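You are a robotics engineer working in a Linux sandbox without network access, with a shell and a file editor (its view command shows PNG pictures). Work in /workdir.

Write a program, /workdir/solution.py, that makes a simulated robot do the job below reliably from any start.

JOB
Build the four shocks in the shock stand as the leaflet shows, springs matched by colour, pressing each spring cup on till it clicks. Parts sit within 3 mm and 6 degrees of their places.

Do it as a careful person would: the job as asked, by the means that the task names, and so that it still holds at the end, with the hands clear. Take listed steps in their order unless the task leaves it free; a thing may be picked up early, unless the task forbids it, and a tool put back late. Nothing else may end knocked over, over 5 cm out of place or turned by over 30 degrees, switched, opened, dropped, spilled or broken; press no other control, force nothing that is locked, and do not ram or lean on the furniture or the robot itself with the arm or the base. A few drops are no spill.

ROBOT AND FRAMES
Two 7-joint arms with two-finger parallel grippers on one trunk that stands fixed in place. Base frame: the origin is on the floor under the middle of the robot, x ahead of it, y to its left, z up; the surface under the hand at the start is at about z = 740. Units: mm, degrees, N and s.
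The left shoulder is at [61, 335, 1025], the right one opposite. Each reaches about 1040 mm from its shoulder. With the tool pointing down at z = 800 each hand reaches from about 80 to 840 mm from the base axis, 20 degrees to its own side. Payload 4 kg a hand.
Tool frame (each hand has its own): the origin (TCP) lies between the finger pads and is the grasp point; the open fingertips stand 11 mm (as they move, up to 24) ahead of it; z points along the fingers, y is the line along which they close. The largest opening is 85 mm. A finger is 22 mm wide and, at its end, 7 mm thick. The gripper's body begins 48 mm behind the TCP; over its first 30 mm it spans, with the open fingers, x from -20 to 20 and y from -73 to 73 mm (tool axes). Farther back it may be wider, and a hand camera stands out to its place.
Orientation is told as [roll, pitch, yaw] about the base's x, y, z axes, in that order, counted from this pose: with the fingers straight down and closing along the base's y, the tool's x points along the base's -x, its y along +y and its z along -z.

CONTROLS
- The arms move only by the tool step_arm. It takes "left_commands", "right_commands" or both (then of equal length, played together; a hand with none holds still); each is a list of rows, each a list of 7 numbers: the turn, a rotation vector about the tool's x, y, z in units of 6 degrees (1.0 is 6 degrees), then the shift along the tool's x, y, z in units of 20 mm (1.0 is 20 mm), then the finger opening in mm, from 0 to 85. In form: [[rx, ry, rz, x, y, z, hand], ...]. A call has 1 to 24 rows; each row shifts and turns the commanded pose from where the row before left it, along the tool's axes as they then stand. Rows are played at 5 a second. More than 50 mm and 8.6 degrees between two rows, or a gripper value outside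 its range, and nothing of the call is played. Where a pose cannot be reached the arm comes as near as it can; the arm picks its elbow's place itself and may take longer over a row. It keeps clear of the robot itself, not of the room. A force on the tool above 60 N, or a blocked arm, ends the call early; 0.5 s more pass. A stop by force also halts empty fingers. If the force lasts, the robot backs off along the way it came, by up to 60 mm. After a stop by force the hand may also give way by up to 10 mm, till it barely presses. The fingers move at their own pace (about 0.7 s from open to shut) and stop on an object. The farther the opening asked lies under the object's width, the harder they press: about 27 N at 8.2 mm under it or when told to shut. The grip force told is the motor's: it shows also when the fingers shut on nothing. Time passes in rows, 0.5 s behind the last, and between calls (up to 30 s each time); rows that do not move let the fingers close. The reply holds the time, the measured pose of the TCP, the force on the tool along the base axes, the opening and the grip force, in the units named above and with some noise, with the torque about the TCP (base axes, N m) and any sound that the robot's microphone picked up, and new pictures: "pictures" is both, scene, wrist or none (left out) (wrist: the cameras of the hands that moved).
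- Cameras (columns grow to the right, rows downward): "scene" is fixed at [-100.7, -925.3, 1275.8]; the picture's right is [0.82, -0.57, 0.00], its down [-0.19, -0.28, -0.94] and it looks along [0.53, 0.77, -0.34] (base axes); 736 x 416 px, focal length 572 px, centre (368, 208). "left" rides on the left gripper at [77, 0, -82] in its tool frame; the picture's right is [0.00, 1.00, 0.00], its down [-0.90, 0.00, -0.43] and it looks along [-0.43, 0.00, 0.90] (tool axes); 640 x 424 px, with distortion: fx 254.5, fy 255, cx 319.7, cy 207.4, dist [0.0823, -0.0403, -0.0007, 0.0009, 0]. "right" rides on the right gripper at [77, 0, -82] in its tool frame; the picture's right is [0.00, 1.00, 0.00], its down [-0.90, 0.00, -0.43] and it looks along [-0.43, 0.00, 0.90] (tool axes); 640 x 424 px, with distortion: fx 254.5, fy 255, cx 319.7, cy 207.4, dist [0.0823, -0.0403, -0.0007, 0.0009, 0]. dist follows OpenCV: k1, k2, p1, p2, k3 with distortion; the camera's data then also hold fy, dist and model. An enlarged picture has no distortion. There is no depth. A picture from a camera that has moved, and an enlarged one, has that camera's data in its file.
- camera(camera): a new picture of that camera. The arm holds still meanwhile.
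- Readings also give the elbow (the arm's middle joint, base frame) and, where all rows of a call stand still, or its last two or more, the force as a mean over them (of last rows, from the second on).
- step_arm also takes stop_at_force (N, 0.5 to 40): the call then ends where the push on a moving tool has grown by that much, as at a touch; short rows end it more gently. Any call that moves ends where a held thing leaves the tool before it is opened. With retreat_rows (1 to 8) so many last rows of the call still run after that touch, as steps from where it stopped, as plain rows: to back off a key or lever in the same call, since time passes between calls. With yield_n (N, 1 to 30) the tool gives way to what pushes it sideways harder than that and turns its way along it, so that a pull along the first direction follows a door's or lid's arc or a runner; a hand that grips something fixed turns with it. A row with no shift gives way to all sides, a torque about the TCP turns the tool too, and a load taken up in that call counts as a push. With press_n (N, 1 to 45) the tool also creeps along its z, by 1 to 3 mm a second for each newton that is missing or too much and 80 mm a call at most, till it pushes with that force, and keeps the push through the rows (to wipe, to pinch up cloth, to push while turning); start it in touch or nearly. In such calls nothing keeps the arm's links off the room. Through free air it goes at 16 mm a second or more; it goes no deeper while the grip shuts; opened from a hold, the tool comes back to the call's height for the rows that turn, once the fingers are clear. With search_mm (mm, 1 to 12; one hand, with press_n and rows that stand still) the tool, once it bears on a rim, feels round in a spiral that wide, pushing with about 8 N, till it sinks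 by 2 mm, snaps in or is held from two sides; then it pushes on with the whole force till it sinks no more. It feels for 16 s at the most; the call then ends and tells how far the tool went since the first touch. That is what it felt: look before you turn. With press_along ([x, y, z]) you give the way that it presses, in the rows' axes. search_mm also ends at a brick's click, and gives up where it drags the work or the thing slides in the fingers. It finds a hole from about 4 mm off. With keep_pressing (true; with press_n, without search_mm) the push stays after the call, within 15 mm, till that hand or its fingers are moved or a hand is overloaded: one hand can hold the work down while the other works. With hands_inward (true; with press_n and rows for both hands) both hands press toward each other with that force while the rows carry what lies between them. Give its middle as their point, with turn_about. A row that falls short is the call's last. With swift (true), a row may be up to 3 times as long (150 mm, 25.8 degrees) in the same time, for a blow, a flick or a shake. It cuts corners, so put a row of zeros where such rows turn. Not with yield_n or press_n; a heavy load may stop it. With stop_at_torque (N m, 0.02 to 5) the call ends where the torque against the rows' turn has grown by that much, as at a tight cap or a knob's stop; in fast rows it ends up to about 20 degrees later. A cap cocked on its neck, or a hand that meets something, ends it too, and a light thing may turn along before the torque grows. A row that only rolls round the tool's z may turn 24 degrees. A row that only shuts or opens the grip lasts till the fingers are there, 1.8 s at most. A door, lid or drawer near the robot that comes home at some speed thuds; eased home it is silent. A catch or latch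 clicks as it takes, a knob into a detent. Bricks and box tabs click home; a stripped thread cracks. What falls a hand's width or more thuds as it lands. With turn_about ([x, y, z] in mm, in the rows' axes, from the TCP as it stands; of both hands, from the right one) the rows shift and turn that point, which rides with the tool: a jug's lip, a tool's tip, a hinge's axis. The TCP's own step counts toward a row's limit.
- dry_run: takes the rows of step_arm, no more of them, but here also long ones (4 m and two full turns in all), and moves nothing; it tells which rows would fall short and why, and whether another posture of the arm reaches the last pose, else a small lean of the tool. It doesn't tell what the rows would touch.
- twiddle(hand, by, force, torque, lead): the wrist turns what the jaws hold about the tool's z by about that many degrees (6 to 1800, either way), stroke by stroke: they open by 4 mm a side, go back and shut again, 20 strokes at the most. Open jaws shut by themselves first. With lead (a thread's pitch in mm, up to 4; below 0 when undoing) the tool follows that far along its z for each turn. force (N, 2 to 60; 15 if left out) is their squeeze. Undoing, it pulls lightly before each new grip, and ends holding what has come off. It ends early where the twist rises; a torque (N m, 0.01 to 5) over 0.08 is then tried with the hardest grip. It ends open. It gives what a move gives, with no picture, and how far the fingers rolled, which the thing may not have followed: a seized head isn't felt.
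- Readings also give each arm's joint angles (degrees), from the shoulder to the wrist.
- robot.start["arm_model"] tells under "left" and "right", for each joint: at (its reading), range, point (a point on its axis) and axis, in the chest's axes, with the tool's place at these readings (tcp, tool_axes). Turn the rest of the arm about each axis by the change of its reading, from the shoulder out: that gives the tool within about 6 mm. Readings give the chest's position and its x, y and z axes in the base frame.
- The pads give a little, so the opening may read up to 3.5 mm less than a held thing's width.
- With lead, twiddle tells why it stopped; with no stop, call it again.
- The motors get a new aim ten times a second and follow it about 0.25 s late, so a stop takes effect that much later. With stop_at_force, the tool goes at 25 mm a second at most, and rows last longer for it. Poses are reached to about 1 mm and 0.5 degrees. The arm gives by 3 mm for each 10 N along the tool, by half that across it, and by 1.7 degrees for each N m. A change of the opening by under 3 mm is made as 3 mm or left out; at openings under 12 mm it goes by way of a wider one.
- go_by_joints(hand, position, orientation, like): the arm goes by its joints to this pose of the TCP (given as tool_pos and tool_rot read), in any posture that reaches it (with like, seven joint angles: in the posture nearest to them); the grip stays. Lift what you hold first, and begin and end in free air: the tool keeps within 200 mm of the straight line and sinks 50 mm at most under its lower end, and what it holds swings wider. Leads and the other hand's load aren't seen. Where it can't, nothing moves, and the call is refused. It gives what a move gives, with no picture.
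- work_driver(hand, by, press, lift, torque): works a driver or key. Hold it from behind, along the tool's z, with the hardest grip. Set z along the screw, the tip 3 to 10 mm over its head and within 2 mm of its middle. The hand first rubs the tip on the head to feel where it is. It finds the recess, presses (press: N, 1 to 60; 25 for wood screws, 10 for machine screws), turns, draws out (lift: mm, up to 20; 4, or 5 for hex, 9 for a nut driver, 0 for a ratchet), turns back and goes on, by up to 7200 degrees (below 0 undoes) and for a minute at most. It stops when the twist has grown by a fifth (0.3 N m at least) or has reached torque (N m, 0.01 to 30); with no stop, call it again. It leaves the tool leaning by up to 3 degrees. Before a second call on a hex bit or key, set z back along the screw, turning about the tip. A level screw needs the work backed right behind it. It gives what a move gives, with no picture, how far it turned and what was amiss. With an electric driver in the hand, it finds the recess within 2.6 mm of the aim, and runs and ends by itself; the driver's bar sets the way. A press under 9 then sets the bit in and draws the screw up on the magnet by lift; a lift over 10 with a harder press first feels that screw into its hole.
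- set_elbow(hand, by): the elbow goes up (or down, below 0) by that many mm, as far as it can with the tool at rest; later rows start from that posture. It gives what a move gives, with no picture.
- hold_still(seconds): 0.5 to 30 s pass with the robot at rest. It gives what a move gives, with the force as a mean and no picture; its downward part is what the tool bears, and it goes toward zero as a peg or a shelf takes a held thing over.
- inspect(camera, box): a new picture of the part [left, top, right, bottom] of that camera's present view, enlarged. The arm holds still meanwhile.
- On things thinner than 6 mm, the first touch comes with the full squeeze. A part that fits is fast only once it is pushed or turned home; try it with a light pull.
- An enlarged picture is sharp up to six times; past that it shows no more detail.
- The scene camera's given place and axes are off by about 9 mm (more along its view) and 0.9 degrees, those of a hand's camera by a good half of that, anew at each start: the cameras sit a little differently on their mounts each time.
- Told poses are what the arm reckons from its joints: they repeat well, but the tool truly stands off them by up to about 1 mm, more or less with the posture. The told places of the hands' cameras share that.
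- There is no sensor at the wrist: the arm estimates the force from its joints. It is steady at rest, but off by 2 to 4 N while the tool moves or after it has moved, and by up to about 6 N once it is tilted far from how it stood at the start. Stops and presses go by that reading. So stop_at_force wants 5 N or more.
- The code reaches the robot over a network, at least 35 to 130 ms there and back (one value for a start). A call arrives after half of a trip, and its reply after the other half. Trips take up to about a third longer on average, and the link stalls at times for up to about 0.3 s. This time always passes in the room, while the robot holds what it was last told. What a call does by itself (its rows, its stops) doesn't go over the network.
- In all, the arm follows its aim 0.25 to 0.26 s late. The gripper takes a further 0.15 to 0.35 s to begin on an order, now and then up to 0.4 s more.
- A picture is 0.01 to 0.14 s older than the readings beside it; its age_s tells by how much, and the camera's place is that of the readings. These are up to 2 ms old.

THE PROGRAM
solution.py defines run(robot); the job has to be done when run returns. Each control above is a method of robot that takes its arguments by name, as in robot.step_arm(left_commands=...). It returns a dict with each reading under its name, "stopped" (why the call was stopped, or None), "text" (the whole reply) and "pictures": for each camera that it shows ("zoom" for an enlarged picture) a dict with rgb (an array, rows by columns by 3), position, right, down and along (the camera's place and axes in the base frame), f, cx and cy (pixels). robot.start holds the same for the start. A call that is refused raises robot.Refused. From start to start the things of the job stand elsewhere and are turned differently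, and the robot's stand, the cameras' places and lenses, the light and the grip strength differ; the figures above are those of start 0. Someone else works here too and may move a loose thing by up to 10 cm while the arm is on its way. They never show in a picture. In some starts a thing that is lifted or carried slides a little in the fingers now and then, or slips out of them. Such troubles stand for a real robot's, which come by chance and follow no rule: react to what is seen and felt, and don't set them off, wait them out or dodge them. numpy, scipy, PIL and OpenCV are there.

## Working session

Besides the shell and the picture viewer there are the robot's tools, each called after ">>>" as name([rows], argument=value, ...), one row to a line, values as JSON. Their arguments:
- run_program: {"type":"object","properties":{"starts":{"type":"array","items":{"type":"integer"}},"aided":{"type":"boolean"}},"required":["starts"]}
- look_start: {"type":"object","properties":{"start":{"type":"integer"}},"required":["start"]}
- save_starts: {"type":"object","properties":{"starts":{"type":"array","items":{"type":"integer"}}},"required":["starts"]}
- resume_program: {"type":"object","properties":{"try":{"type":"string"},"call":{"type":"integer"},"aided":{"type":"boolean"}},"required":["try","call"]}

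Start 0 reads:
time_s: 0.0
left_tool_pos: [446.9, 107.4, 1085.5]
left_tool_rot: [0.0, 0.0, 0.0]
left_wrist_force: [0.0, 0.0, 0.0]
left_wrist_torque: [0.0, 0.0, 0.0]
left_grip_width: 85.2
left_grasp_force: 0.1
left_joint angles: [12.2, 20.7, -26.4, 76.0, 9.0, 85.4, 142.1]
left_elbow: [204.0, 305.2, 1418.9]
right_tool_pos: [488.6, -238.3, 983.5]
right_tool_rot: [-0.1, 0.0, 0.0]
right_wrist_force: [0.0, 0.0, 0.0]
right_wrist_torque: [0.0, 0.0, 0.0]
right_grip_width: 85.2
right_grasp_force: 0.0
right_joint angles: [-23.8, 31.4, -56.4, 91.3, 27.2, 72.1, 142.8]
right_elbow: [253.1, -424.1, 1387.0]
chest position: [0.0, -0.0, 1024.7]
chest axes: [[1.0, 0.0004, 0.0], [-0.0004, 1.0, 0.0], [0.0, 0.0, 1.0]]
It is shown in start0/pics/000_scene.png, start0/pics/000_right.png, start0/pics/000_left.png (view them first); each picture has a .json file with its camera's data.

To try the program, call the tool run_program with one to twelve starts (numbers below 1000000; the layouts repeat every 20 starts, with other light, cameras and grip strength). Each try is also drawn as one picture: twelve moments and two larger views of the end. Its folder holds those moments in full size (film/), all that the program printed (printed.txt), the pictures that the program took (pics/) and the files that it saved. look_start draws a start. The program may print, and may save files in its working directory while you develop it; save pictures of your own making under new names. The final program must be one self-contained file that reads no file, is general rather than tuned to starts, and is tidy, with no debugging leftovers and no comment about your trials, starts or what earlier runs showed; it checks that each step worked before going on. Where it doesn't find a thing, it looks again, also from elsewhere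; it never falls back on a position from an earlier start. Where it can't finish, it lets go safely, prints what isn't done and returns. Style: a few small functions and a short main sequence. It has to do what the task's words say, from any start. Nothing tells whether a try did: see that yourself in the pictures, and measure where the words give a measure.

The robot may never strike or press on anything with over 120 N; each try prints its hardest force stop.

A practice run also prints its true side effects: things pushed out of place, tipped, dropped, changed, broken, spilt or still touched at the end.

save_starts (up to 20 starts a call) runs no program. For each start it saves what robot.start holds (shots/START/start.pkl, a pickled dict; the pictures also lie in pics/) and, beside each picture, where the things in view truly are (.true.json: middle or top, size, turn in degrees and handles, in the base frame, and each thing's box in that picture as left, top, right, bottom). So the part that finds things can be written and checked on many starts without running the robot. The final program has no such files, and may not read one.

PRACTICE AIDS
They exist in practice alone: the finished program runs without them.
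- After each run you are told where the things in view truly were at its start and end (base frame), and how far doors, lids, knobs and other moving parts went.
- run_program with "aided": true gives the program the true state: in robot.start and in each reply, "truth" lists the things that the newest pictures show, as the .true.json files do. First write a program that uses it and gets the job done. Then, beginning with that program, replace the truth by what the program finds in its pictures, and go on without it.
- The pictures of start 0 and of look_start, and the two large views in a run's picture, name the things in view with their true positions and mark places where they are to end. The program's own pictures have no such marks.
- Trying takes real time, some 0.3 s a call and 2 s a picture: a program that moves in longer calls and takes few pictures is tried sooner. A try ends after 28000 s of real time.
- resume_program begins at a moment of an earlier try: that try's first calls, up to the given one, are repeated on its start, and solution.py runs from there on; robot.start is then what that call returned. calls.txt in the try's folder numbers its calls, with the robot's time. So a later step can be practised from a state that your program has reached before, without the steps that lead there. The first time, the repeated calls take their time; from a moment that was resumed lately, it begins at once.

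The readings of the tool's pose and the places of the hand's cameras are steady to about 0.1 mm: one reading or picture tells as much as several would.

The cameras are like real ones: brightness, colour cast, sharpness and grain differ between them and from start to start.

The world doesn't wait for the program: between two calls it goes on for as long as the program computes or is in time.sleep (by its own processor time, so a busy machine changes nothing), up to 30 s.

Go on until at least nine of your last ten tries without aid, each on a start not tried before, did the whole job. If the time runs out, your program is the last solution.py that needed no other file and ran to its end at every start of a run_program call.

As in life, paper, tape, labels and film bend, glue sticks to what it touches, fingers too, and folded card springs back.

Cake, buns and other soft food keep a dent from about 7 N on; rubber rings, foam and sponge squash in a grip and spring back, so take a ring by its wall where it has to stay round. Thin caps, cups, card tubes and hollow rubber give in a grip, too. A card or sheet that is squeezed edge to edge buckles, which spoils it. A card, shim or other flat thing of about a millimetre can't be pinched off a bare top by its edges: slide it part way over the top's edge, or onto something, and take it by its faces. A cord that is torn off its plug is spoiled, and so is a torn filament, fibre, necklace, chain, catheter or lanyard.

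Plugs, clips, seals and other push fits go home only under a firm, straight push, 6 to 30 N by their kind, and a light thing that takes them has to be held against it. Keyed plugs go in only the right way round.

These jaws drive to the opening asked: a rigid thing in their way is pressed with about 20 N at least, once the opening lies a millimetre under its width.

```bash
cd /workdir; ls -laR . | head -50; cat start0/pics/*.json; nproc; free -g; python3 -c "import cv2, scipy, numpy; print(cv2.__version__, scipy.__version__, numpy.__version__)"; pip list 2>/dev/null | head -50
```

```text
.:
total 16
drwxr-xr-x  4 agent agent 4096 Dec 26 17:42 .
drwxr-xr-x 22 root  root  4096 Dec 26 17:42 ..
drwxr-xr-x  2 agent agent 4096 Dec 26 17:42 pics
drwxr-xr-x  3 agent agent 4096 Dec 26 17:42 start0

./pics:
total 8
drwxr-xr-x 2 agent agent 4096 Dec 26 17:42 .
drwxr-xr-x 4 agent agent 4096 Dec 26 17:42 ..

./start0:
total 12
drwxr-xr-x 3 agent agent 4096 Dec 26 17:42 .
drwxr-xr-x 4 agent agent 4096 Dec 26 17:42 ..
drwxr-xr-x 2 agent agent 4096 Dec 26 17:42 pics

./start0/pics:
total 1176
drwxr-xr-x 2 agent agent   4096 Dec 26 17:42 .
drwxr-xr-x 3 agent agent   4096 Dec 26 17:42 ..
-rw-r--r-- 1 agent agent    274 Jan  1  1970 000_left.json
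-rw-r--r-- 1 agent agent 363544 Jan  1  1970 000_left.png
-rw-r--r-- 1 agent agent    274 Jan  1  1970 000_right.json
-rw-r--r-- 1 agent agent 311139 Jan  1  1970 000_right.png
-rw-r--r-- 1 agent agent    197 Jan  1  1970 000_scene.json
-rw-r--r-- 1 agent agent 504078 Jan  1  1970 000_scene.png
{"position": [370.2, 107.6, 1166.8], "right": [-0.0006, 1.0, -0.0008], "down": [0.9026, 0.0008, 0.4305], "along": [0.4305, -0.0006, -0.9026], "f": 254.5, "cx": 319.7, "cy": 207.4, "fy": 255.0, "dist": [0.0823, -0.0403, -0.0007, 0.0009, 0], "model": "radial", "age_s": 0.091}{"position": [411.2, -238.8, 1064.4], "right": [0.0007, 1.0, -0.0017], "down": [0.9026, 0.0001, 0.4304], "along": [0.4304, -0.0018, -0.9026], "f": 254.5, "cx": 319.7, "cy": 207.4, "fy": 255.0, "dist": [0.0823, -0.0403, -0.0007, 0.0009, 0], "model": "radial", "age_s": 0.101}{"position": [-100.7, -925.3, 1275.8], "right": [0.825, -0.5651, 0.0], "down": [-0.1949, -0.2845, -0.9386], "along": [0.5305, 0.7744, -0.3449], "f": 571.5, "cx": 368.0, "cy": 208.0, "age_s": 0.098}2
               total        used        free      shared  buff/cache   available
Mem:               3           0           3           0           0           3
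Swap:              0           0           0
4.12.0 1.16.1 2.3.5
```

View /workdir/start0/pics/000_scene.png

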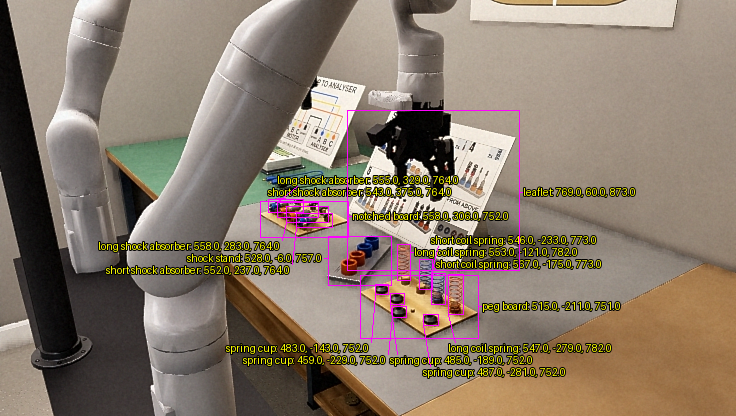

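View /workdir/start0/pics/000_right.png

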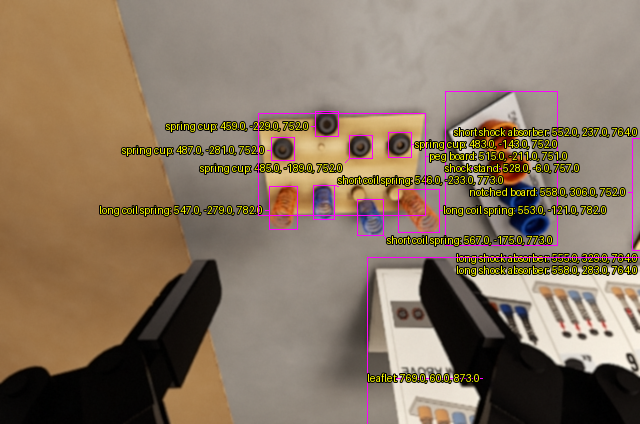

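View /workdir/start0/pics/000_left.png

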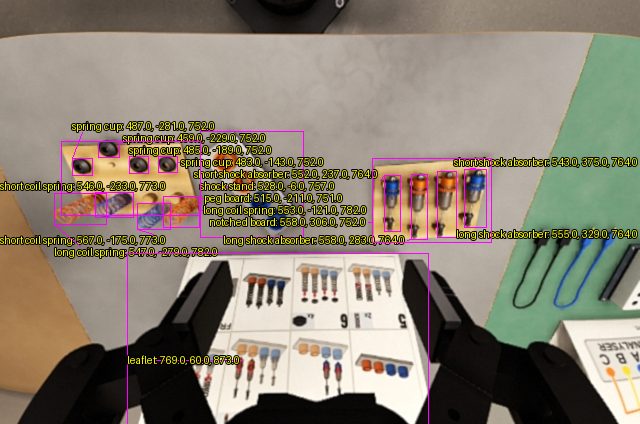

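>>> save_starts(starts=[0,1,2,3,4,5,6,7,8,9,10,11,12,13,14,15,16,17,18,19])

```text
shots/0: start.pkl, pics/000_scene.true.json, pics/000_right.true.json, pics/000_left.true.json
shots/1: start.pkl, pics/000_scene.true.json, pics/000_right.true.json, pics/000_left.true.json
shots/2: start.pkl, pics/000_scene.true.json, pics/000_right.true.json, pics/000_left.true.json
shots/3: start.pkl, pics/000_scene.true.json, pics/000_right.true.json, pics/000_left.true.json
shots/4: start.pkl, pics/000_scene.true.json, pics/000_right.true.json, pics/000_left.true.json
shots/5: start.pkl, pics/000_scene.true.json, pics/000_right.true.json, pics/000_left.true.json
shots/6: start.pkl, pics/000_scene.true.json, pics/000_right.true.json, pics/000_left.true.json
shots/7: start.pkl, pics/000_scene.true.json, pics/000_right.true.json, pics/000_left.true.json
shots/8: start.pkl, pics/000_scene.true.json, pics/000_right.true.json, pics/000_left.true.json
shots/9: start.pkl, pics/000_scene.true.json, pics/000_right.true.json, pics/000_left.true.json
shots/10: start.pkl, pics/000_scene.true.json, pics/000_right.true.json, pics/000_left.true.json
shots/11: start.pkl, pics/000_scene.true.json, pics/000_right.true.json, pics/000_left.true.json
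shots/12: start.pkl, pics/000_scene.true.json, pics/000_right.true.json, pics/000_left.true.json
shots/13: start.pkl, pics/000_scene.true.json, pics/000_right.true.json, pics/000_left.true.json
shots/14: start.pkl, pics/000_scene.true.json, pics/000_right.true.json, pics/000_left.true.json
shots/15: start.pkl, pics/000_scene.true.json, pics/000_right.true.json, pics/000_left.true.json
shots/16: start.pkl, pics/000_scene.true.json, pics/000_right.true.json, pics/000_left.true.json
shots/17: start.pkl, pics/000_scene.true.json, pics/000_right.true.json, pics/000_left.true.json
shots/18: start.pkl, pics/000_scene.true.json, pics/000_right.true.json, pics/000_left.true.json
shots/19: start.pkl, pics/000_scene.true.json, pics/000_right.true.json, pics/000_left.true.json
```

```bash
cd /workdir; ls shots/0 shots/0/pics; cat shots/0/pics/000_scene.true.json; echo; python3 -c "
import pickle
d=pickle.load(open('shots/0/start.pkl','rb'))
for k,v in d.items():
    if k=='pictures':
        for c,p in v.items(): print(c,{a:(b if a!='rgb' else b.shape) for a,b in p.items()})
    else: print(k,repr(v))
"
```

```text
shots/0:
pics
start.pkl

shots/0/pics:
000_left.json
000_left.png
000_left.true.json
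000_right.json
000_right.png
000_right.true.json
000_scene.json
000_scene.png
000_scene.true.json
{"time_s": 0.0, "things": [{"name": "shock stand", "centre": [528.0, -6.0, 757.0], "size": [190.0, 72.0, 34.0], "yaw": -146.0, "tilt": 0, "foot_top_z": [740.0, 774.0], "box": [328, 236, 391, 285]}, {"name": "short shock absorber", "centre": [543.0, 375.0, 764.0], "size": [26.0, 26.0, 108.0], "yaw": 94.0, "tilt": 90, "foot_top_z": [751.0, 777.0], "box": [268, 199, 303, 212]}, {"name": "long shock absorber", "centre": [555.0, 329.0, 764.0], "size": [26.0, 26.0, 126.0], "yaw": 94.0, "tilt": 90, "foot_top_z": [751.0, 777.0], "box": [277, 202, 318, 217]}, {"name": "long shock absorber", "centre": [558.0, 283.0, 764.0], "size": [26.0, 26.0, 126.0], "yaw": 94.0, "tilt": 90, "foot_top_z": [751.0, 777.0], "box": [286, 206, 328, 222]}, {"name": "short shock absorber", "centre": [552.0, 237.0, 764.0], "size": [26.0, 26.0, 108.0], "yaw": 94.0, "tilt": 90, "foot_top_z": [751.0, 777.0], "box": [296, 213, 332, 227]}, {"name": "long coil spring", "centre": [553.0, -121.0, 782.0], "size": [24.0, 24.0, 72.0], "yaw": -78.0, "tilt": 0, "foot_top_z": [746.0, 818.0], "box": [397, 244, 410, 280]}, {"name": "short coil spring", "centre": [567.0, -175.0, 773.0], "size": [24.0, 24.0, 54.0], "yaw": -106.0, "tilt": 0, "foot_top_z": [746.0, 800.0], "box": [419, 259, 432, 289]}, {"name": "short coil spring", "centre": [546.0, -233.0, 773.0], "size": [24.0, 24.0, 54.0], "yaw": -88.0, "tilt": 0, "foot_top_z": [746.0, 800.0], "box": [431, 273, 445, 304]}, {"name": "long coil spring", "centre": [547.0, -279.0, 782.0], "size": [24.0, 24.0, 72.0], "yaw": -88.0, "tilt": 0, "foot_top_z": [746.0, 818.0], "box": [448, 274, 463, 314]}, {"name": "spring cup", "centre": [483.0, -143.0, 752.0], "size": [26.0, 25.0, 13.0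], "yaw": -88.0, "tilt": 0, "foot_top_z": [746.0, 759.0], "box": [375, 284, 388, 294]}, {"name": "spring cup", "centre": [485.0, -189.0, 752.0], "size": [26.0, 25.0, 13.0], "yaw": -88.0, "tilt": 0, "foot_top_z": [746.0, 759.0], "box": [390, 293, 404, 304]}, {"name": "spring cup", "centre": [459.0, -229.0, 752.0], "size": [26.0, 25.0, 13.0], "yaw": -176.0, "tilt": 0, "foot_top_z": [746.0, 759.0], "box": [392, 306, 406, 317]}, {"name": "spring cup", "centre": [487.0, -281.0, 752.0], "size": [26.0, 25.0, 13.0], "yaw": -88.0, "tilt": 0, "foot_top_z": [746.0, 759.0], "box": [423, 314, 438, 325]}, {"name": "peg board", "centre": [515.0, -211.0, 751.0], "size": [192.0, 124.0, 22.0], "yaw": -88.0, "tilt": 0, "foot_top_z": [740.0, 762.0], "box": [360, 275, 478, 338]}, {"name": "notched board", "centre": [558.0, 306.0, 752.0], "size": [192.0, 152.0, 24.0], "yaw": -86.0, "tilt": 0, "foot_top_z": [740.0, 764.0], "box": [260, 201, 348, 237]}, {"name": "leaflet", "centre": [769.0, 60.0, 873.0], "size": [420.0, 193.0, 265.0], "yaw": -89.0, "tilt": 0, "foot_top_z": [740.0, 1005.0], "box": [347, 110, 519, 270]}]}
stopped None
text 'time_s: 0.0\nleft_tool_pos: [446.9, 107.4, 1085.5]\nleft_tool_rot: [0.0, 0.0, 0.0]\nleft_wrist_force: [0.0, 0.0, 0.0]\nleft_wrist_torque: [0.0, 0.0, 0.0]\nleft_grip_width: 85.2\nleft_grasp_force: 0.1\nleft_joint angles: [12.2, 20.7, -26.4, 76.0, 9.0, 85.4, 142.1]\nleft_elbow: [204.0, 305.2, 1418.9]\nright_tool_pos: [488.6, -238.3, 983.5]\nright_tool_rot: [-0.1, 0.0, 0.0]\nright_wrist_force: [0.0, 0.0, 0.0]\nright_wrist_torque: [0.0, 0.0, 0.0]\nright_grip_width: 85.2\nright_grasp_force: 0.0\nright_joint angles: [-23.8, 31.4, -56.4, 91.3, 27.2, 72.1, 142.8]\nright_elbow: [253.1, -424.1, 1387.0]\nchest position: [0.0, -0.0, 1024.7]\nchest axes: [[1.0, 0.0004, 0.0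], [-0.0004, 1.0, 0.0], [0.0, 0.0, 1.0]]'
time_s 0.0
left_tool_pos [446.9, 107.4, 1085.5]
left_tool_rot [0.0, 0.0, 0.0]
left_wrist_force [0.0, 0.0, 0.0]
left_wrist_torque [0.0, 0.0, 0.0]
left_grip_width 85.2
left_grasp_force 0.1
left_joint angles [12.2, 20.7, -26.4, 76.0, 9.0, 85.4, 142.1]
left_elbow [204.0, 305.2, 1418.9]
right_tool_pos [488.6, -238.3, 983.5]
right_tool_rot [-0.1, 0.0, 0.0]
right_wrist_force [0.0, 0.0, 0.0]
right_wrist_torque [0.0, 0.0, 0.0]
right_grip_width 85.2
right_grasp_force 0.0
right_joint angles [-23.8, 31.4, -56.4, 91.3, 27.2, 72.1, 142.8]
right_elbow [253.1, -424.1, 1387.0]
chest position [0.0, -0.0, 1024.7]
chest axes [[1.0, 0.0004, 0.0], [-0.0004, 1.0, 0.0], [0.0, 0.0, 1.0]]
scene {'position': array([-100.7, -925.3, 1275.8]), 'right': array([ 0.825 , -0.5651,  0.    ]), 'down': array([-0.1949, -0.2845, -0.9386]), 'along': array([ 0.5305,  0.7744, -0.3449]), 'f': 571.5, 'cx': 368.0, 'cy': 208.0, 'age_s': 0.098, 'rgb': (416, 736, 3)}
right {'position': array([ 411.2, -238.8, 1064.4]), 'right': array([ 7.0e-04,  1.0e+00, -1.7e-03]), 'down': array([9.026e-01, 1.000e-04, 4.304e-01]), 'along': array([ 0.4304, -0.0018, -0.9026]), 'f': 254.5, 'cx': 319.7, 'cy': 207.4, 'fy': 255.0, 'dist': array([ 0.0823, -0.0403, -0.0007,  0.0009,  0.    ]), 'model': 'radial', 'age_s': 0.101, 'rgb': (424, 640, 3)}
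left {'position': array([ 370.2,  107.6, 1166.8]), 'right': array([-6.e-04,  1.e+00, -8.e-04]), 'down': array([9.026e-01, 8.000e-04, 4.305e-01]), 'along': array([ 4.305e-01, -6.000e-04, -9.026e-01]), 'f': 254.5, 'cx': 319.7, 'cy': 207.4, 'fy': 255.0, 'dist': array([ 0.0823, -0.0403, -0.0007,  0.0009,  0.    ]), 'model': 'radial', 'age_s': 0.091, 'rgb': (424, 640, 3)}
arm_model {'left': {'at': [12.25, 20.67, -26.4, 76.03, 9.05, 85.37, 142.1], 'range': [[-175.0, 175.0], [-126.0, 126.0], [-175.0, 175.0], [2.0, 145.0], [-175.0, 175.0], [-117.0, 117.0], [-175.0, 175.0]], 'point': [[60.0, 330.0, -128.4], [61.1, 335.3, 0.0], [135.1, 325.7, 196.8], [203.8, 305.0, 394.7], [363.9, 172.3, 378.8], [447.1, 107.3, 370.3], [447.0, 107.2, 202.8]], 'axis': [[0.0, 0.0, -1.0], [0.2122, 0.9772, 0.0], [0.3449, -0.0749, 0.9357], [0.5966, 0.7871, -0.1569], [0.7865, -0.6123, -0.0809], [0.6143, 0.7891, -0.0002], [-0.0003, 0.0, -1.0]], 'slides': [False, False, False, False, False, False, False], 'tcp': [446.9, 107.2, 60.8], 'tool_axes': [[-1.0, 0.0, 0.0003], [0.0, 1.0, 0.0], [-0.0003, 0.0, -1.0]]}, 'right': {'at': [-23.85, 31.38, -56.37, 91.26, 27.15, 72.15, 142.76], 'range': [[-175.0, 175.0], [-126.0, 126.0], [-175.0, 175.0], [2.0, 145.0], [-175.0, 175.0], [-117.0, 117.0], [-175.0, 175.0]], 'point': [[60.0, -330.0, -128.4], [57.8, -334.9, 0.0], [155.5, -385.0, 179.6], [253.0, -424.3, 362.0], [408.3, -299.4, 300.7], [488.5, -238.3, 268.2], [488.4, -238.4, 100.7]], 'axis': [[0.0, 0.0, 1.0], [0.4043, 0.9146, 0.0], [-0.4763, 0.2105, -0.8537], [-0.4262, 0.7939, 0.4336], [-0.7584, -0.5749, 0.3071], [-0.6043, 0.7968, -0.0008], [0.0, 0.0009, 1.0]], 'slides': [False, False, False, False, False, False, False], 'tcp': [488.4, -238.5, -41.3], 'tool_axes': [[-1.0, 0.001, 0.0], [0.001, 1.0, -0.0009], [0.0, -0.0009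, -1.0]]}}
```

```bash
cd /workdir; mkdir -p w; python3 -c "
import pickle,numpy as np,cv2
for cam in ['scene','left','right']:
    ims=[pickle.load(open(f'shots/{i}/start.pkl','rb'))['pictures'][cam]['rgb'] for i in range(20)]
    for h in range(2):
        L=ims[h*10:h*10+10]+[ims[0]*0]*2
        m=np.vstack([np.hstack(L[r*3:r*3+3]) for r in range(4)])
        cv2.imwrite(f'w/m_{cam}{h}.png',m[:,:,::-1])
"
```

```text
(no output)
```

View /workdir/w/m_scene0.png

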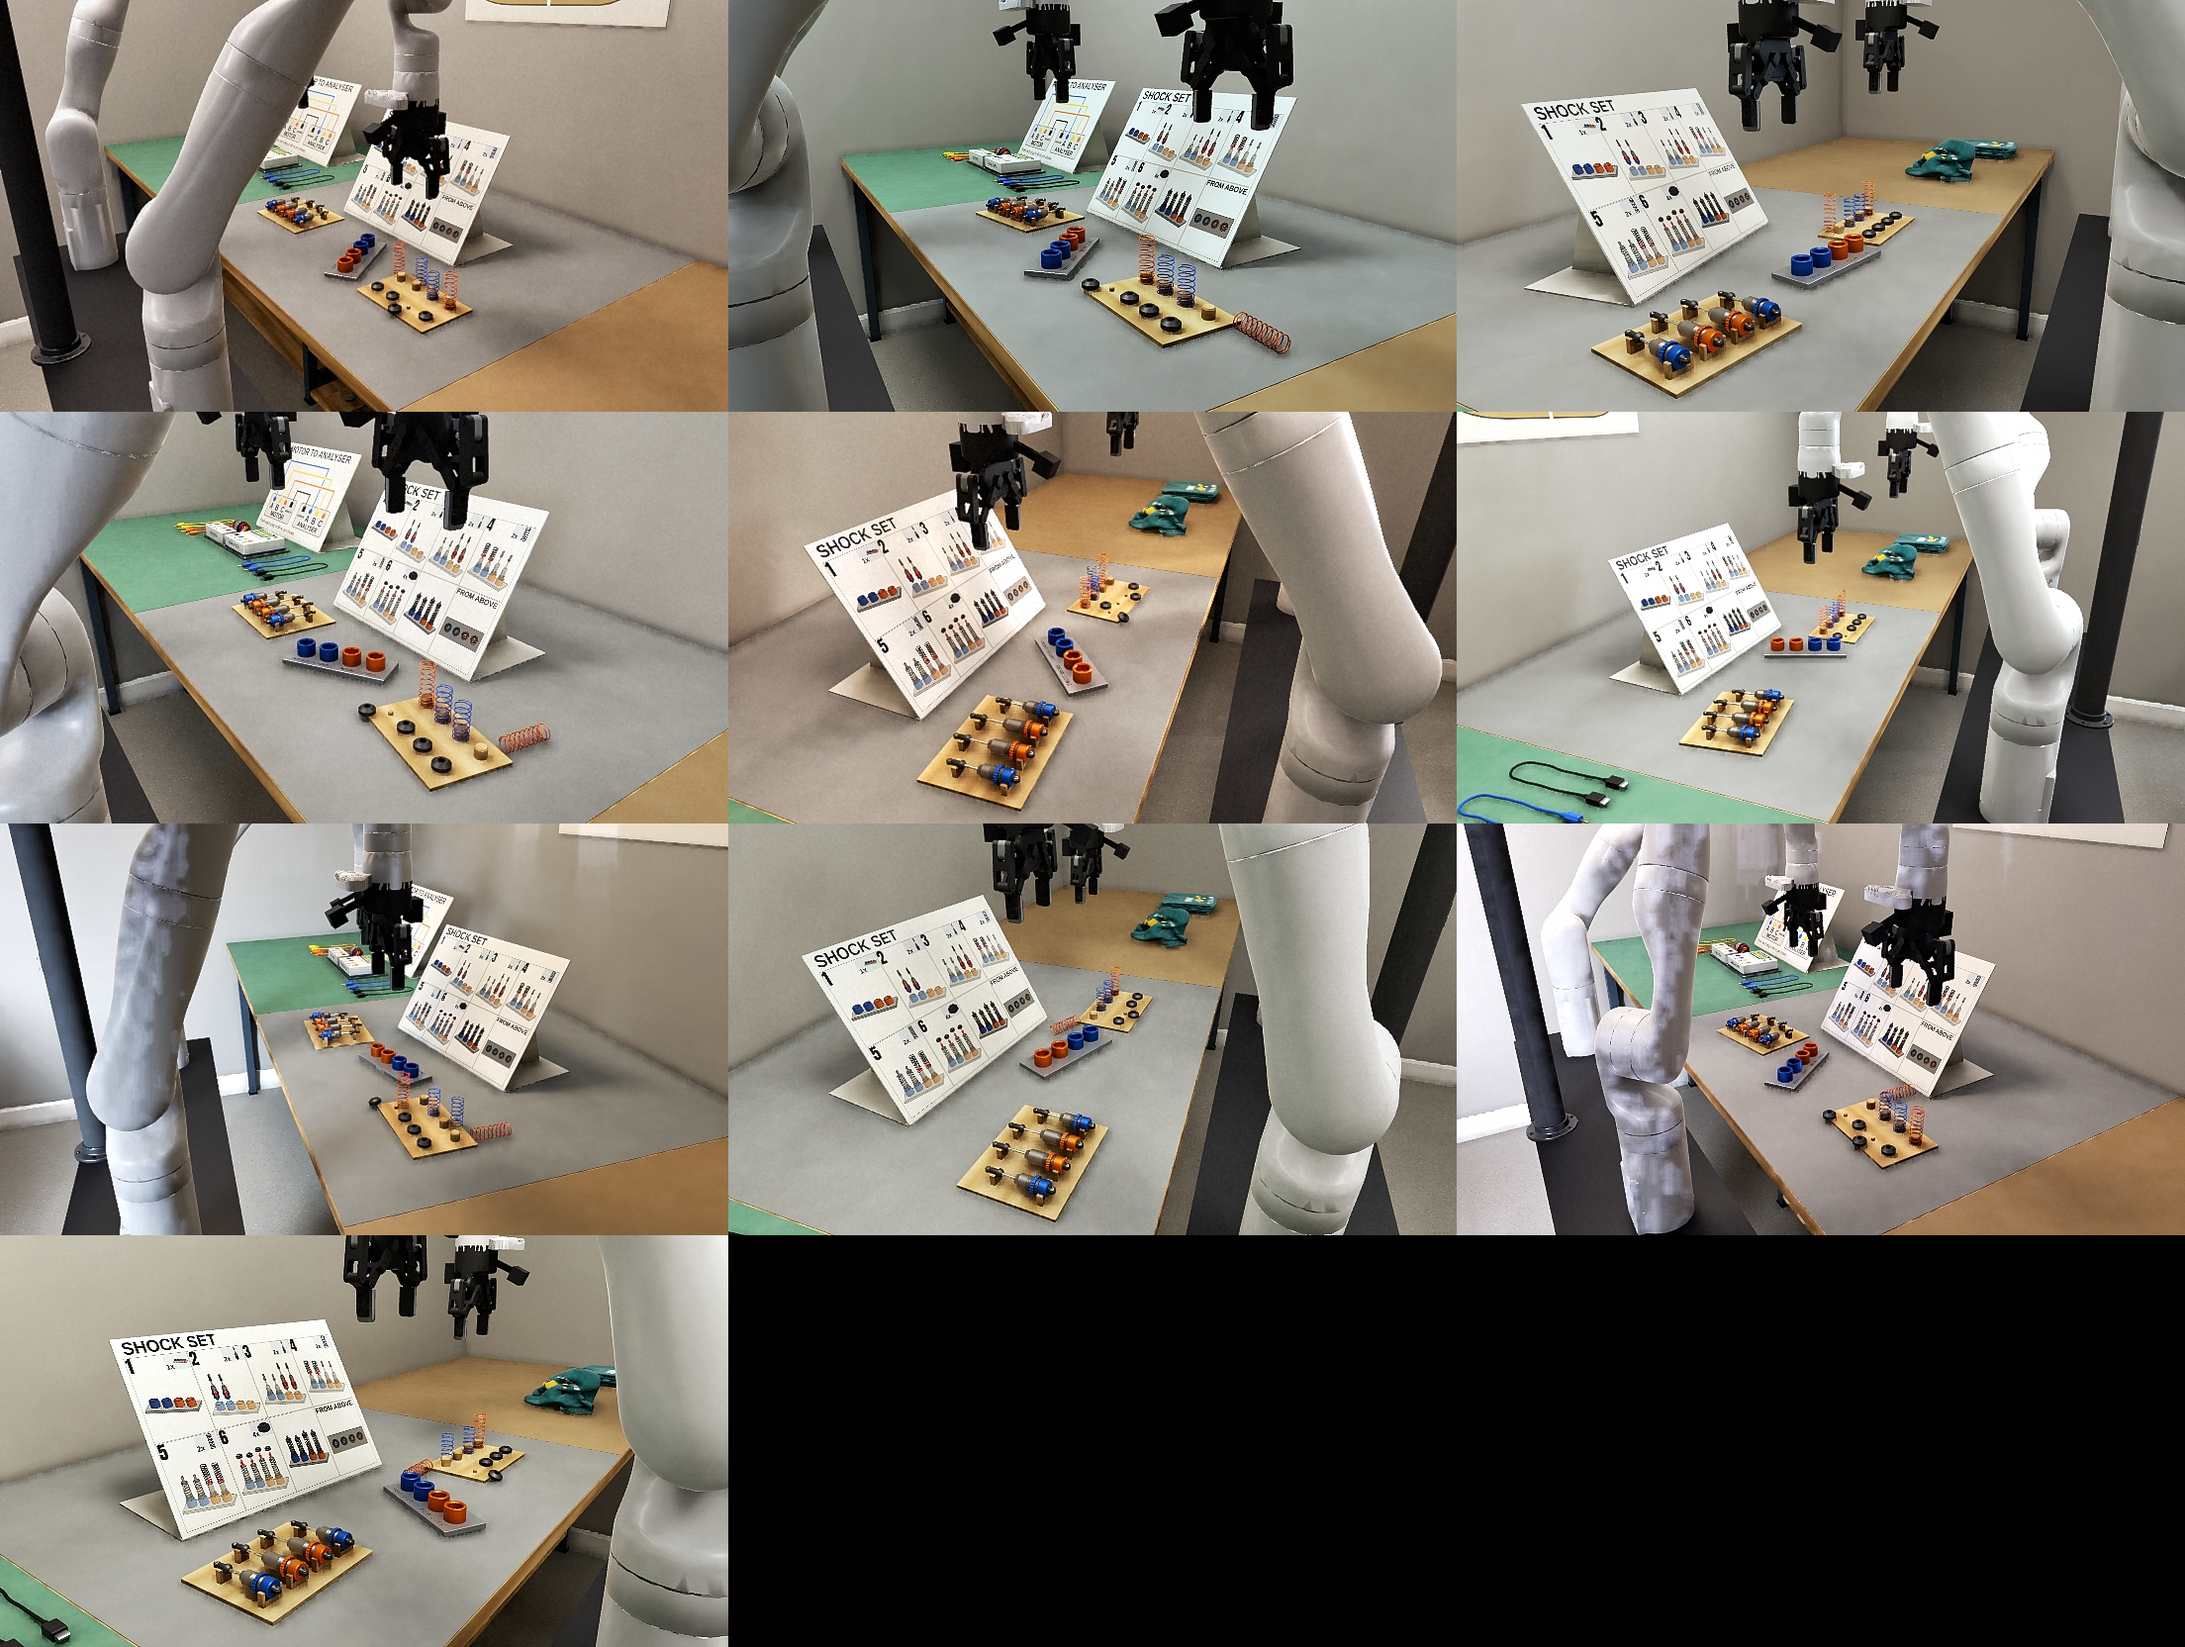

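View /workdir/w/m_left0.png

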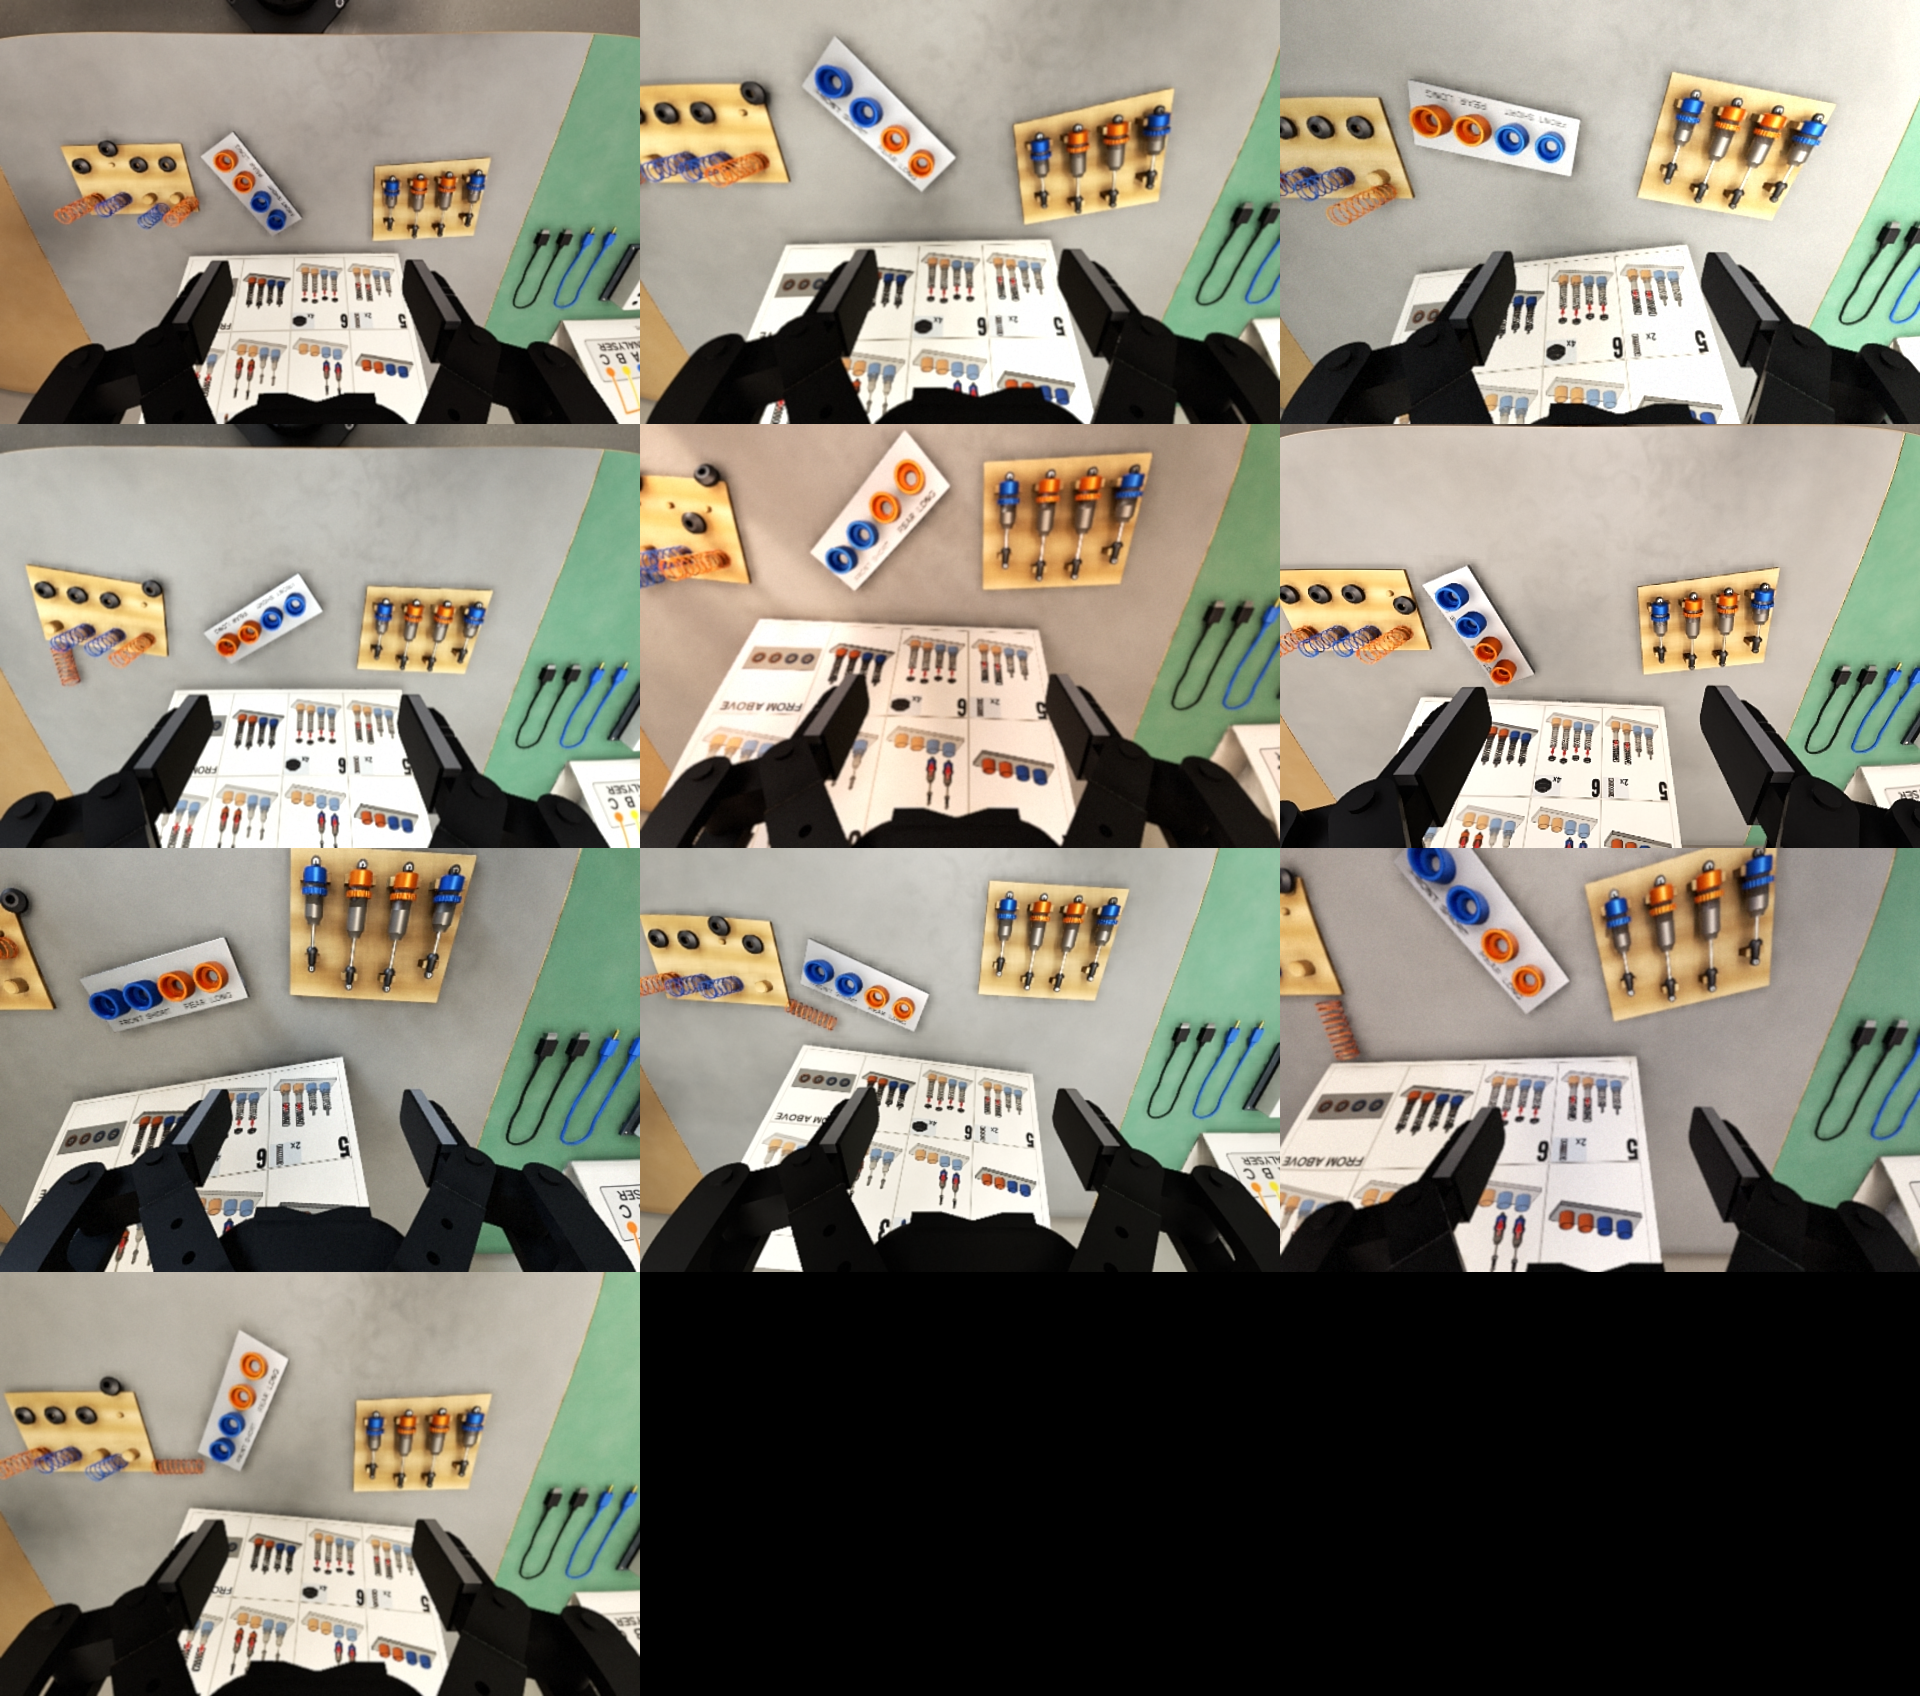

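```bash
cd /workdir; python3 -c "
import json,pickle
for i in range(20):
    T={}
    t=json.load(open(f'shots/{i}/pics/000_scene.true.json'))['things']
    d=pickle.load(open(f'shots/{i}/start.pkl','rb'))
    print(i,d['left_tool_pos'],d['right_tool_pos'],d['left_tool_rot'],d['right_tool_rot'],d['chest position'],len(t))
    for x in t:
        if x['name'] in('shock stand','peg board','notched board','leaflet') : print('    ',x['name'],x['centre'],x['size'],x['yaw'])
        elif not any(k in x['name'] for k in ('spring','shock')): print('  ??',x)
"
```

```text
0 [446.9, 107.4, 1085.5] [488.6, -238.3, 983.5] [0.0, 0.0, 0.0] [-0.1, 0.0, 0.0] [0.0, -0.0, 1024.7] 16
     shock stand [528.0, -6.0, 757.0] [190.0, 72.0, 34.0] -146.0
     peg board [515.0, -211.0, 751.0] [192.0, 124.0, 22.0] -88.0
     notched board [558.0, 306.0, 752.0] [192.0, 152.0, 24.0] -86.0
     leaflet [769.0, 60.0, 873.0] [420.0, 193.0, 265.0] -89.0
1 [529.9, 120.4, 1007.7] [538.4, -321.5, 1005.3] [0.0, -0.1, 0.1] [0.0, 0.0, 0.1] [-0.1, 0.0, 1024.7] 16
     shock stand [501.0, 20.0, 757.0] [190.0, 72.0, 34.0] 45.0
     peg board [520.0, -220.0, 751.0] [192.0, 124.0, 22.0] -90.0
     leaflet [779.0, 55.0, 873.0] [420.0, 193.0, 265.0] -89.0
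     notched board [556.0, 297.0, 752.0] [192.0, 152.0, 24.0] -78.0
2 [512.7, 180.3, 985.4] [505.5, -199.9, 1009.4] [0.0, -0.1, 0.1] [0.0, -0.1, 0.1] [0.1, 0.2, 1024.6] 16
     shock stand [493.0, 53.0, 757.0] [190.0, 72.0, 34.0] -101.0
     peg board [520.0, -170.0, 751.0] [192.0, 124.0, 22.0] -90.0
     notched board [520.0, 336.0, 752.0] [192.0, 152.0, 24.0] -100.0
     leaflet [778.0, 112.0, 873.0] [420.0, 193.0, 265.0] -82.0
3 [453.1, 79.0, 1056.0] [443.9, -313.3, 1075.9] [0.0, 0.0, 0.0] [0.1, 0.0, 0.0] [-0.2, -0.1, 1024.8] 16
     shock stand [534.0, -8.0, 757.0] [190.0, 72.0, 34.0] -58.0
     peg board [524.0, -262.0, 751.0] [192.0, 124.0, 22.0] -100.0
     notched board [554.0, 253.0, 752.0] [192.0, 152.0, 24.0] -93.0
     leaflet [768.0, 29.0, 873.0] [420.0, 193.0, 265.0] -90.0
4 [518.8, 161.3, 1018.8] [468.3, -275.5, 1070.5] [0.0, 0.0, 0.0] [0.0, 0.0, 0.1] [0.2, 0.0, 1024.7] 16
     shock stand [457.0, 59.0, 757.0] [190.0, 72.0, 34.0] 133.0
     leaflet [698.0, 73.0, 873.0] [420.0, 193.0, 265.0] -92.0
     notched board [466.0, 291.0, 752.0] [192.0, 152.0, 24.0] -88.0
     peg board [469.0, -218.0, 751.0] [192.0, 124.0, 22.0] -96.0
5 [451.2, 88.1, 1033.8] [410.0, -357.3, 1091.0] [0.0, 0.0, 0.1] [0.0, -0.1, 0.0] [-0.0, -0.1, 1024.7] 16
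     shock stand [552.0, -85.0, 757.0] [190.0, 72.0, 34.0] 22.0
     notched board [544.0, 251.0, 752.0] [192.0, 152.0, 24.0] -83.0
     peg board [520.0, -270.0, 751.0] [192.0, 124.0, 22.0] -90.0
     leaflet [783.0, -10.0, 873.0] [420.0, 193.0, 265.0] -94.0
6 [563.0, 320.2, 986.7] [435.9, -146.9, 1053.8] [0.0, 0.0, 0.0] [0.1, 0.0, 0.0] [-0.1, -0.1, 1024.8] 16
     shock stand [553.0, 129.0, 757.0] [190.0, 72.0, 34.0] 105.0
     notched board [489.0, 384.0, 752.0] [192.0, 152.0, 24.0] -93.0
     leaflet [783.0, 167.0, 873.0] [420.0, 193.0, 265.0] -79.0
     peg board [520.0, -120.0, 751.0] [192.0, 124.0, 22.0] -90.0
7 [447.4, 108.5, 1079.0] [523.9, -344.5, 988.5] [0.0, 0.0, 0.1] [-0.1, 0.0, 0.1] [0.1, 0.0, 1024.9] 16
     shock stand [458.0, -45.0, 757.0] [190.0, 72.0, 34.0] 66.0
     peg board [423.0, -267.0, 751.0] [192.0, 124.0, 22.0] -93.0
     leaflet [682.0, 25.0, 873.0] [420.0, 193.0, 265.0] -98.0
     notched board [394.0, 236.0, 752.0] [192.0, 152.0, 24.0] -93.0
8 [535.8, 89.0, 987.5] [475.2, -384.0, 1042.8] [0.0, 0.0, 0.0] [0.0, -0.1, 0.1] [-0.2, -0.0, 1025.0] 16
     shock stand [456.0, -30.0, 757.0] [190.0, 72.0, 34.0] 36.0
     notched board [467.0, 185.0, 752.0] [192.0, 152.0, 24.0] -76.0
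     leaflet [717.0, -65.0, 873.0] [420.0, 193.0, 265.0] -88.0
     peg board [470.0, -320.0, 751.0] [192.0, 124.0, 22.0] -90.0
9 [435.2, 147.0, 1054.2] [496.9, -220.7, 990.7] [-0.1, 0.0, 0.0] [0.0, 0.0, 0.0] [0.1, 0.0, 1024.7] 16
     shock stand [430.0, 27.0, 757.0] [190.0, 72.0, 34.0] 152.0
     peg board [470.0, -220.0, 751.0] [192.0, 124.0, 22.0] -90.0
     notched board [492.0, 297.0, 752.0] [192.0, 152.0, 24.0] -88.0
     leaflet [721.0, 111.0, 873.0] [420.0, 193.0, 265.0] -96.0
10 [374.0, 42.9, 1042.5] [471.3, -375.7, 1034.8] [0.0, 0.0, 0.1] [0.0, -0.1, 0.1] [-0.1, -0.0, 1024.8] 16
     shock stand [528.0, -12.0, 757.0] [190.0, 72.0, 34.0] 53.0
     peg board [520.0, -270.0, 751.0] [192.0, 124.0, 22.0] -90.0
     notched board [522.0, 250.0, 752.0] [192.0, 152.0, 24.0] -72.0
     leaflet [756.0, -28.0, 873.0] [420.0, 193.0, 265.0] -85.0
11 [529.1, 124.4, 1011.2] [512.8, -414.2, 1064.7] [0.0, 0.0, 0.0] [-0.1, -0.1, 0.1] [0.0, -0.1, 1025.0] 16
     shock stand [381.0, -6.0, 757.0] [190.0, 72.0, 34.0] 17.0
     leaflet [681.0, 8.0, 873.0] [420.0, 193.0, 265.0] -108.0
     notched board [416.0, 244.0, 752.0] [192.0, 152.0, 24.0] -88.0
     peg board [425.0, -275.0, 751.0] [192.0, 124.0, 22.0] -95.0
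12 [491.5, 304.8, 1089.4] [526.1, -134.2, 1011.9] [0.0, -0.1, 0.1] [0.0, 0.1, 0.2] [-0.0, -0.0, 1024.8] 16
     shock stand [445.0, 128.0, 757.0] [190.0, 72.0, 34.0] 170.0
     peg board [474.0, -121.0, 751.0] [192.0, 124.0, 22.0] -96.0
     leaflet [698.0, 184.0, 873.0] [420.0, 193.0, 265.0] -98.0
     notched board [459.0, 393.0, 752.0] [192.0, 152.0, 24.0] -104.0
13 [436.2, 144.3, 1054.3] [534.2, -363.1, 1025.2] [0.0, 0.0, 0.0] [0.0, 0.0, 0.1] [0.0, 0.0, 1024.8] 16
     shock stand [426.0, -2.0, 757.0] [190.0, 72.0, 34.0] 55.0
     peg board [470.0, -220.0, 751.0] [192.0, 124.0, 22.0] -90.0
     notched board [497.0, 311.0, 752.0] [192.0, 152.0, 24.0] -92.0
     leaflet [706.0, 43.0, 873.0] [420.0, 193.0, 265.0] -91.0
14 [450.9, 90.8, 1046.3] [473.1, -412.0, 1039.1] [0.0, 0.0, 0.0] [-0.1, -0.1, 0.1] [0.0, 0.1, 1024.9] 15
     shock stand [579.0, -65.0, 757.0] [190.0, 72.0, 34.0] -38.0
     peg board [563.0, -311.0, 751.0] [192.0, 124.0, 22.0] -96.0
     notched board [546.0, 179.0, 752.0] [192.0, 152.0, 24.0] -106.0
15 [468.0, 278.0, 1057.1] [429.4, -163.9, 1090.5] [0.1, -0.2, 0.0] [0.1, 0.1, 0.0] [-0.1, -0.0, 1024.7] 16
     shock stand [537.0, 133.0, 757.0] [190.0, 72.0, 34.0] -82.0
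     notched board [508.0, 390.0, 752.0] [192.0, 152.0, 24.0] -96.0
     peg board [530.0, -145.0, 751.0] [192.0, 124.0, 22.0] -95.0
     leaflet [760.0, 207.0, 873.0] [420.0, 193.0, 265.0] -86.0
16 [436.6, 143.1, 1078.0] [491.6, -232.5, 1025.1] [0.1, 0.0, 0.0] [0.0, -0.1, 0.0] [-0.0, 0.1, 1024.8] 16
     shock stand [510.0, 78.0, 757.0] [190.0, 72.0, 34.0] -18.0
     peg board [520.0, -170.0, 751.0] [192.0, 124.0, 22.0] -90.0
     notched board [541.0, 347.0, 752.0] [192.0, 152.0, 24.0] -64.0
     leaflet [770.0, 110.0, 873.0] [420.0, 193.0, 265.0] -92.0
17 [495.3, 223.2, 1015.2] [500.2, -213.0, 986.5] [0.0, 0.0, 0.1] [0.0, -0.1, 0.0] [-0.1, -0.0, 1024.7] 16
     shock stand [458.0, 95.0, 757.0] [190.0, 72.0, 34.0] -103.0
     peg board [432.0, -150.0, 751.0] [192.0, 124.0, 22.0] -109.0
     leaflet [670.0, 131.0, 873.0] [420.0, 193.0, 265.0] -84.0
     notched board [393.0, 343.0, 752.0] [192.0, 152.0, 24.0] -103.0
18 [528.1, 127.6, 994.1] [463.7, -283.5, 1039.5] [0.0, 0.0, 0.1] [-0.1, 0.0, 0.1] [-0.2, -0.0, 1024.8] 16
     shock stand [525.0, 16.0, 757.0] [190.0, 72.0, 34.0] 149.0
     notched board [527.0, 241.0, 752.0] [192.0, 152.0, 24.0] -94.0
     peg board [520.0, -270.0, 751.0] [192.0, 124.0, 22.0] -90.0
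     leaflet [773.0, 4.0, 873.0] [420.0, 193.0, 265.0] -98.0
19 [434.3, 150.6, 1089.9] [494.4, -227.4, 1022.5] [0.0, 0.0, 0.1] [-0.1, -0.2, 0.0] [-0.1, 0.0, 1024.8] 16
     shock stand [456.0, 47.0, 757.0] [190.0, 72.0, 34.0] -41.0
     peg board [469.0, -221.0, 751.0] [192.0, 124.0, 22.0] -93.0
     notched board [451.0, 285.0, 752.0] [192.0, 152.0, 24.0] -103.0
     leaflet [719.0, 15.0, 873.0] [420.0, 193.0, 265.0] -84.0
```

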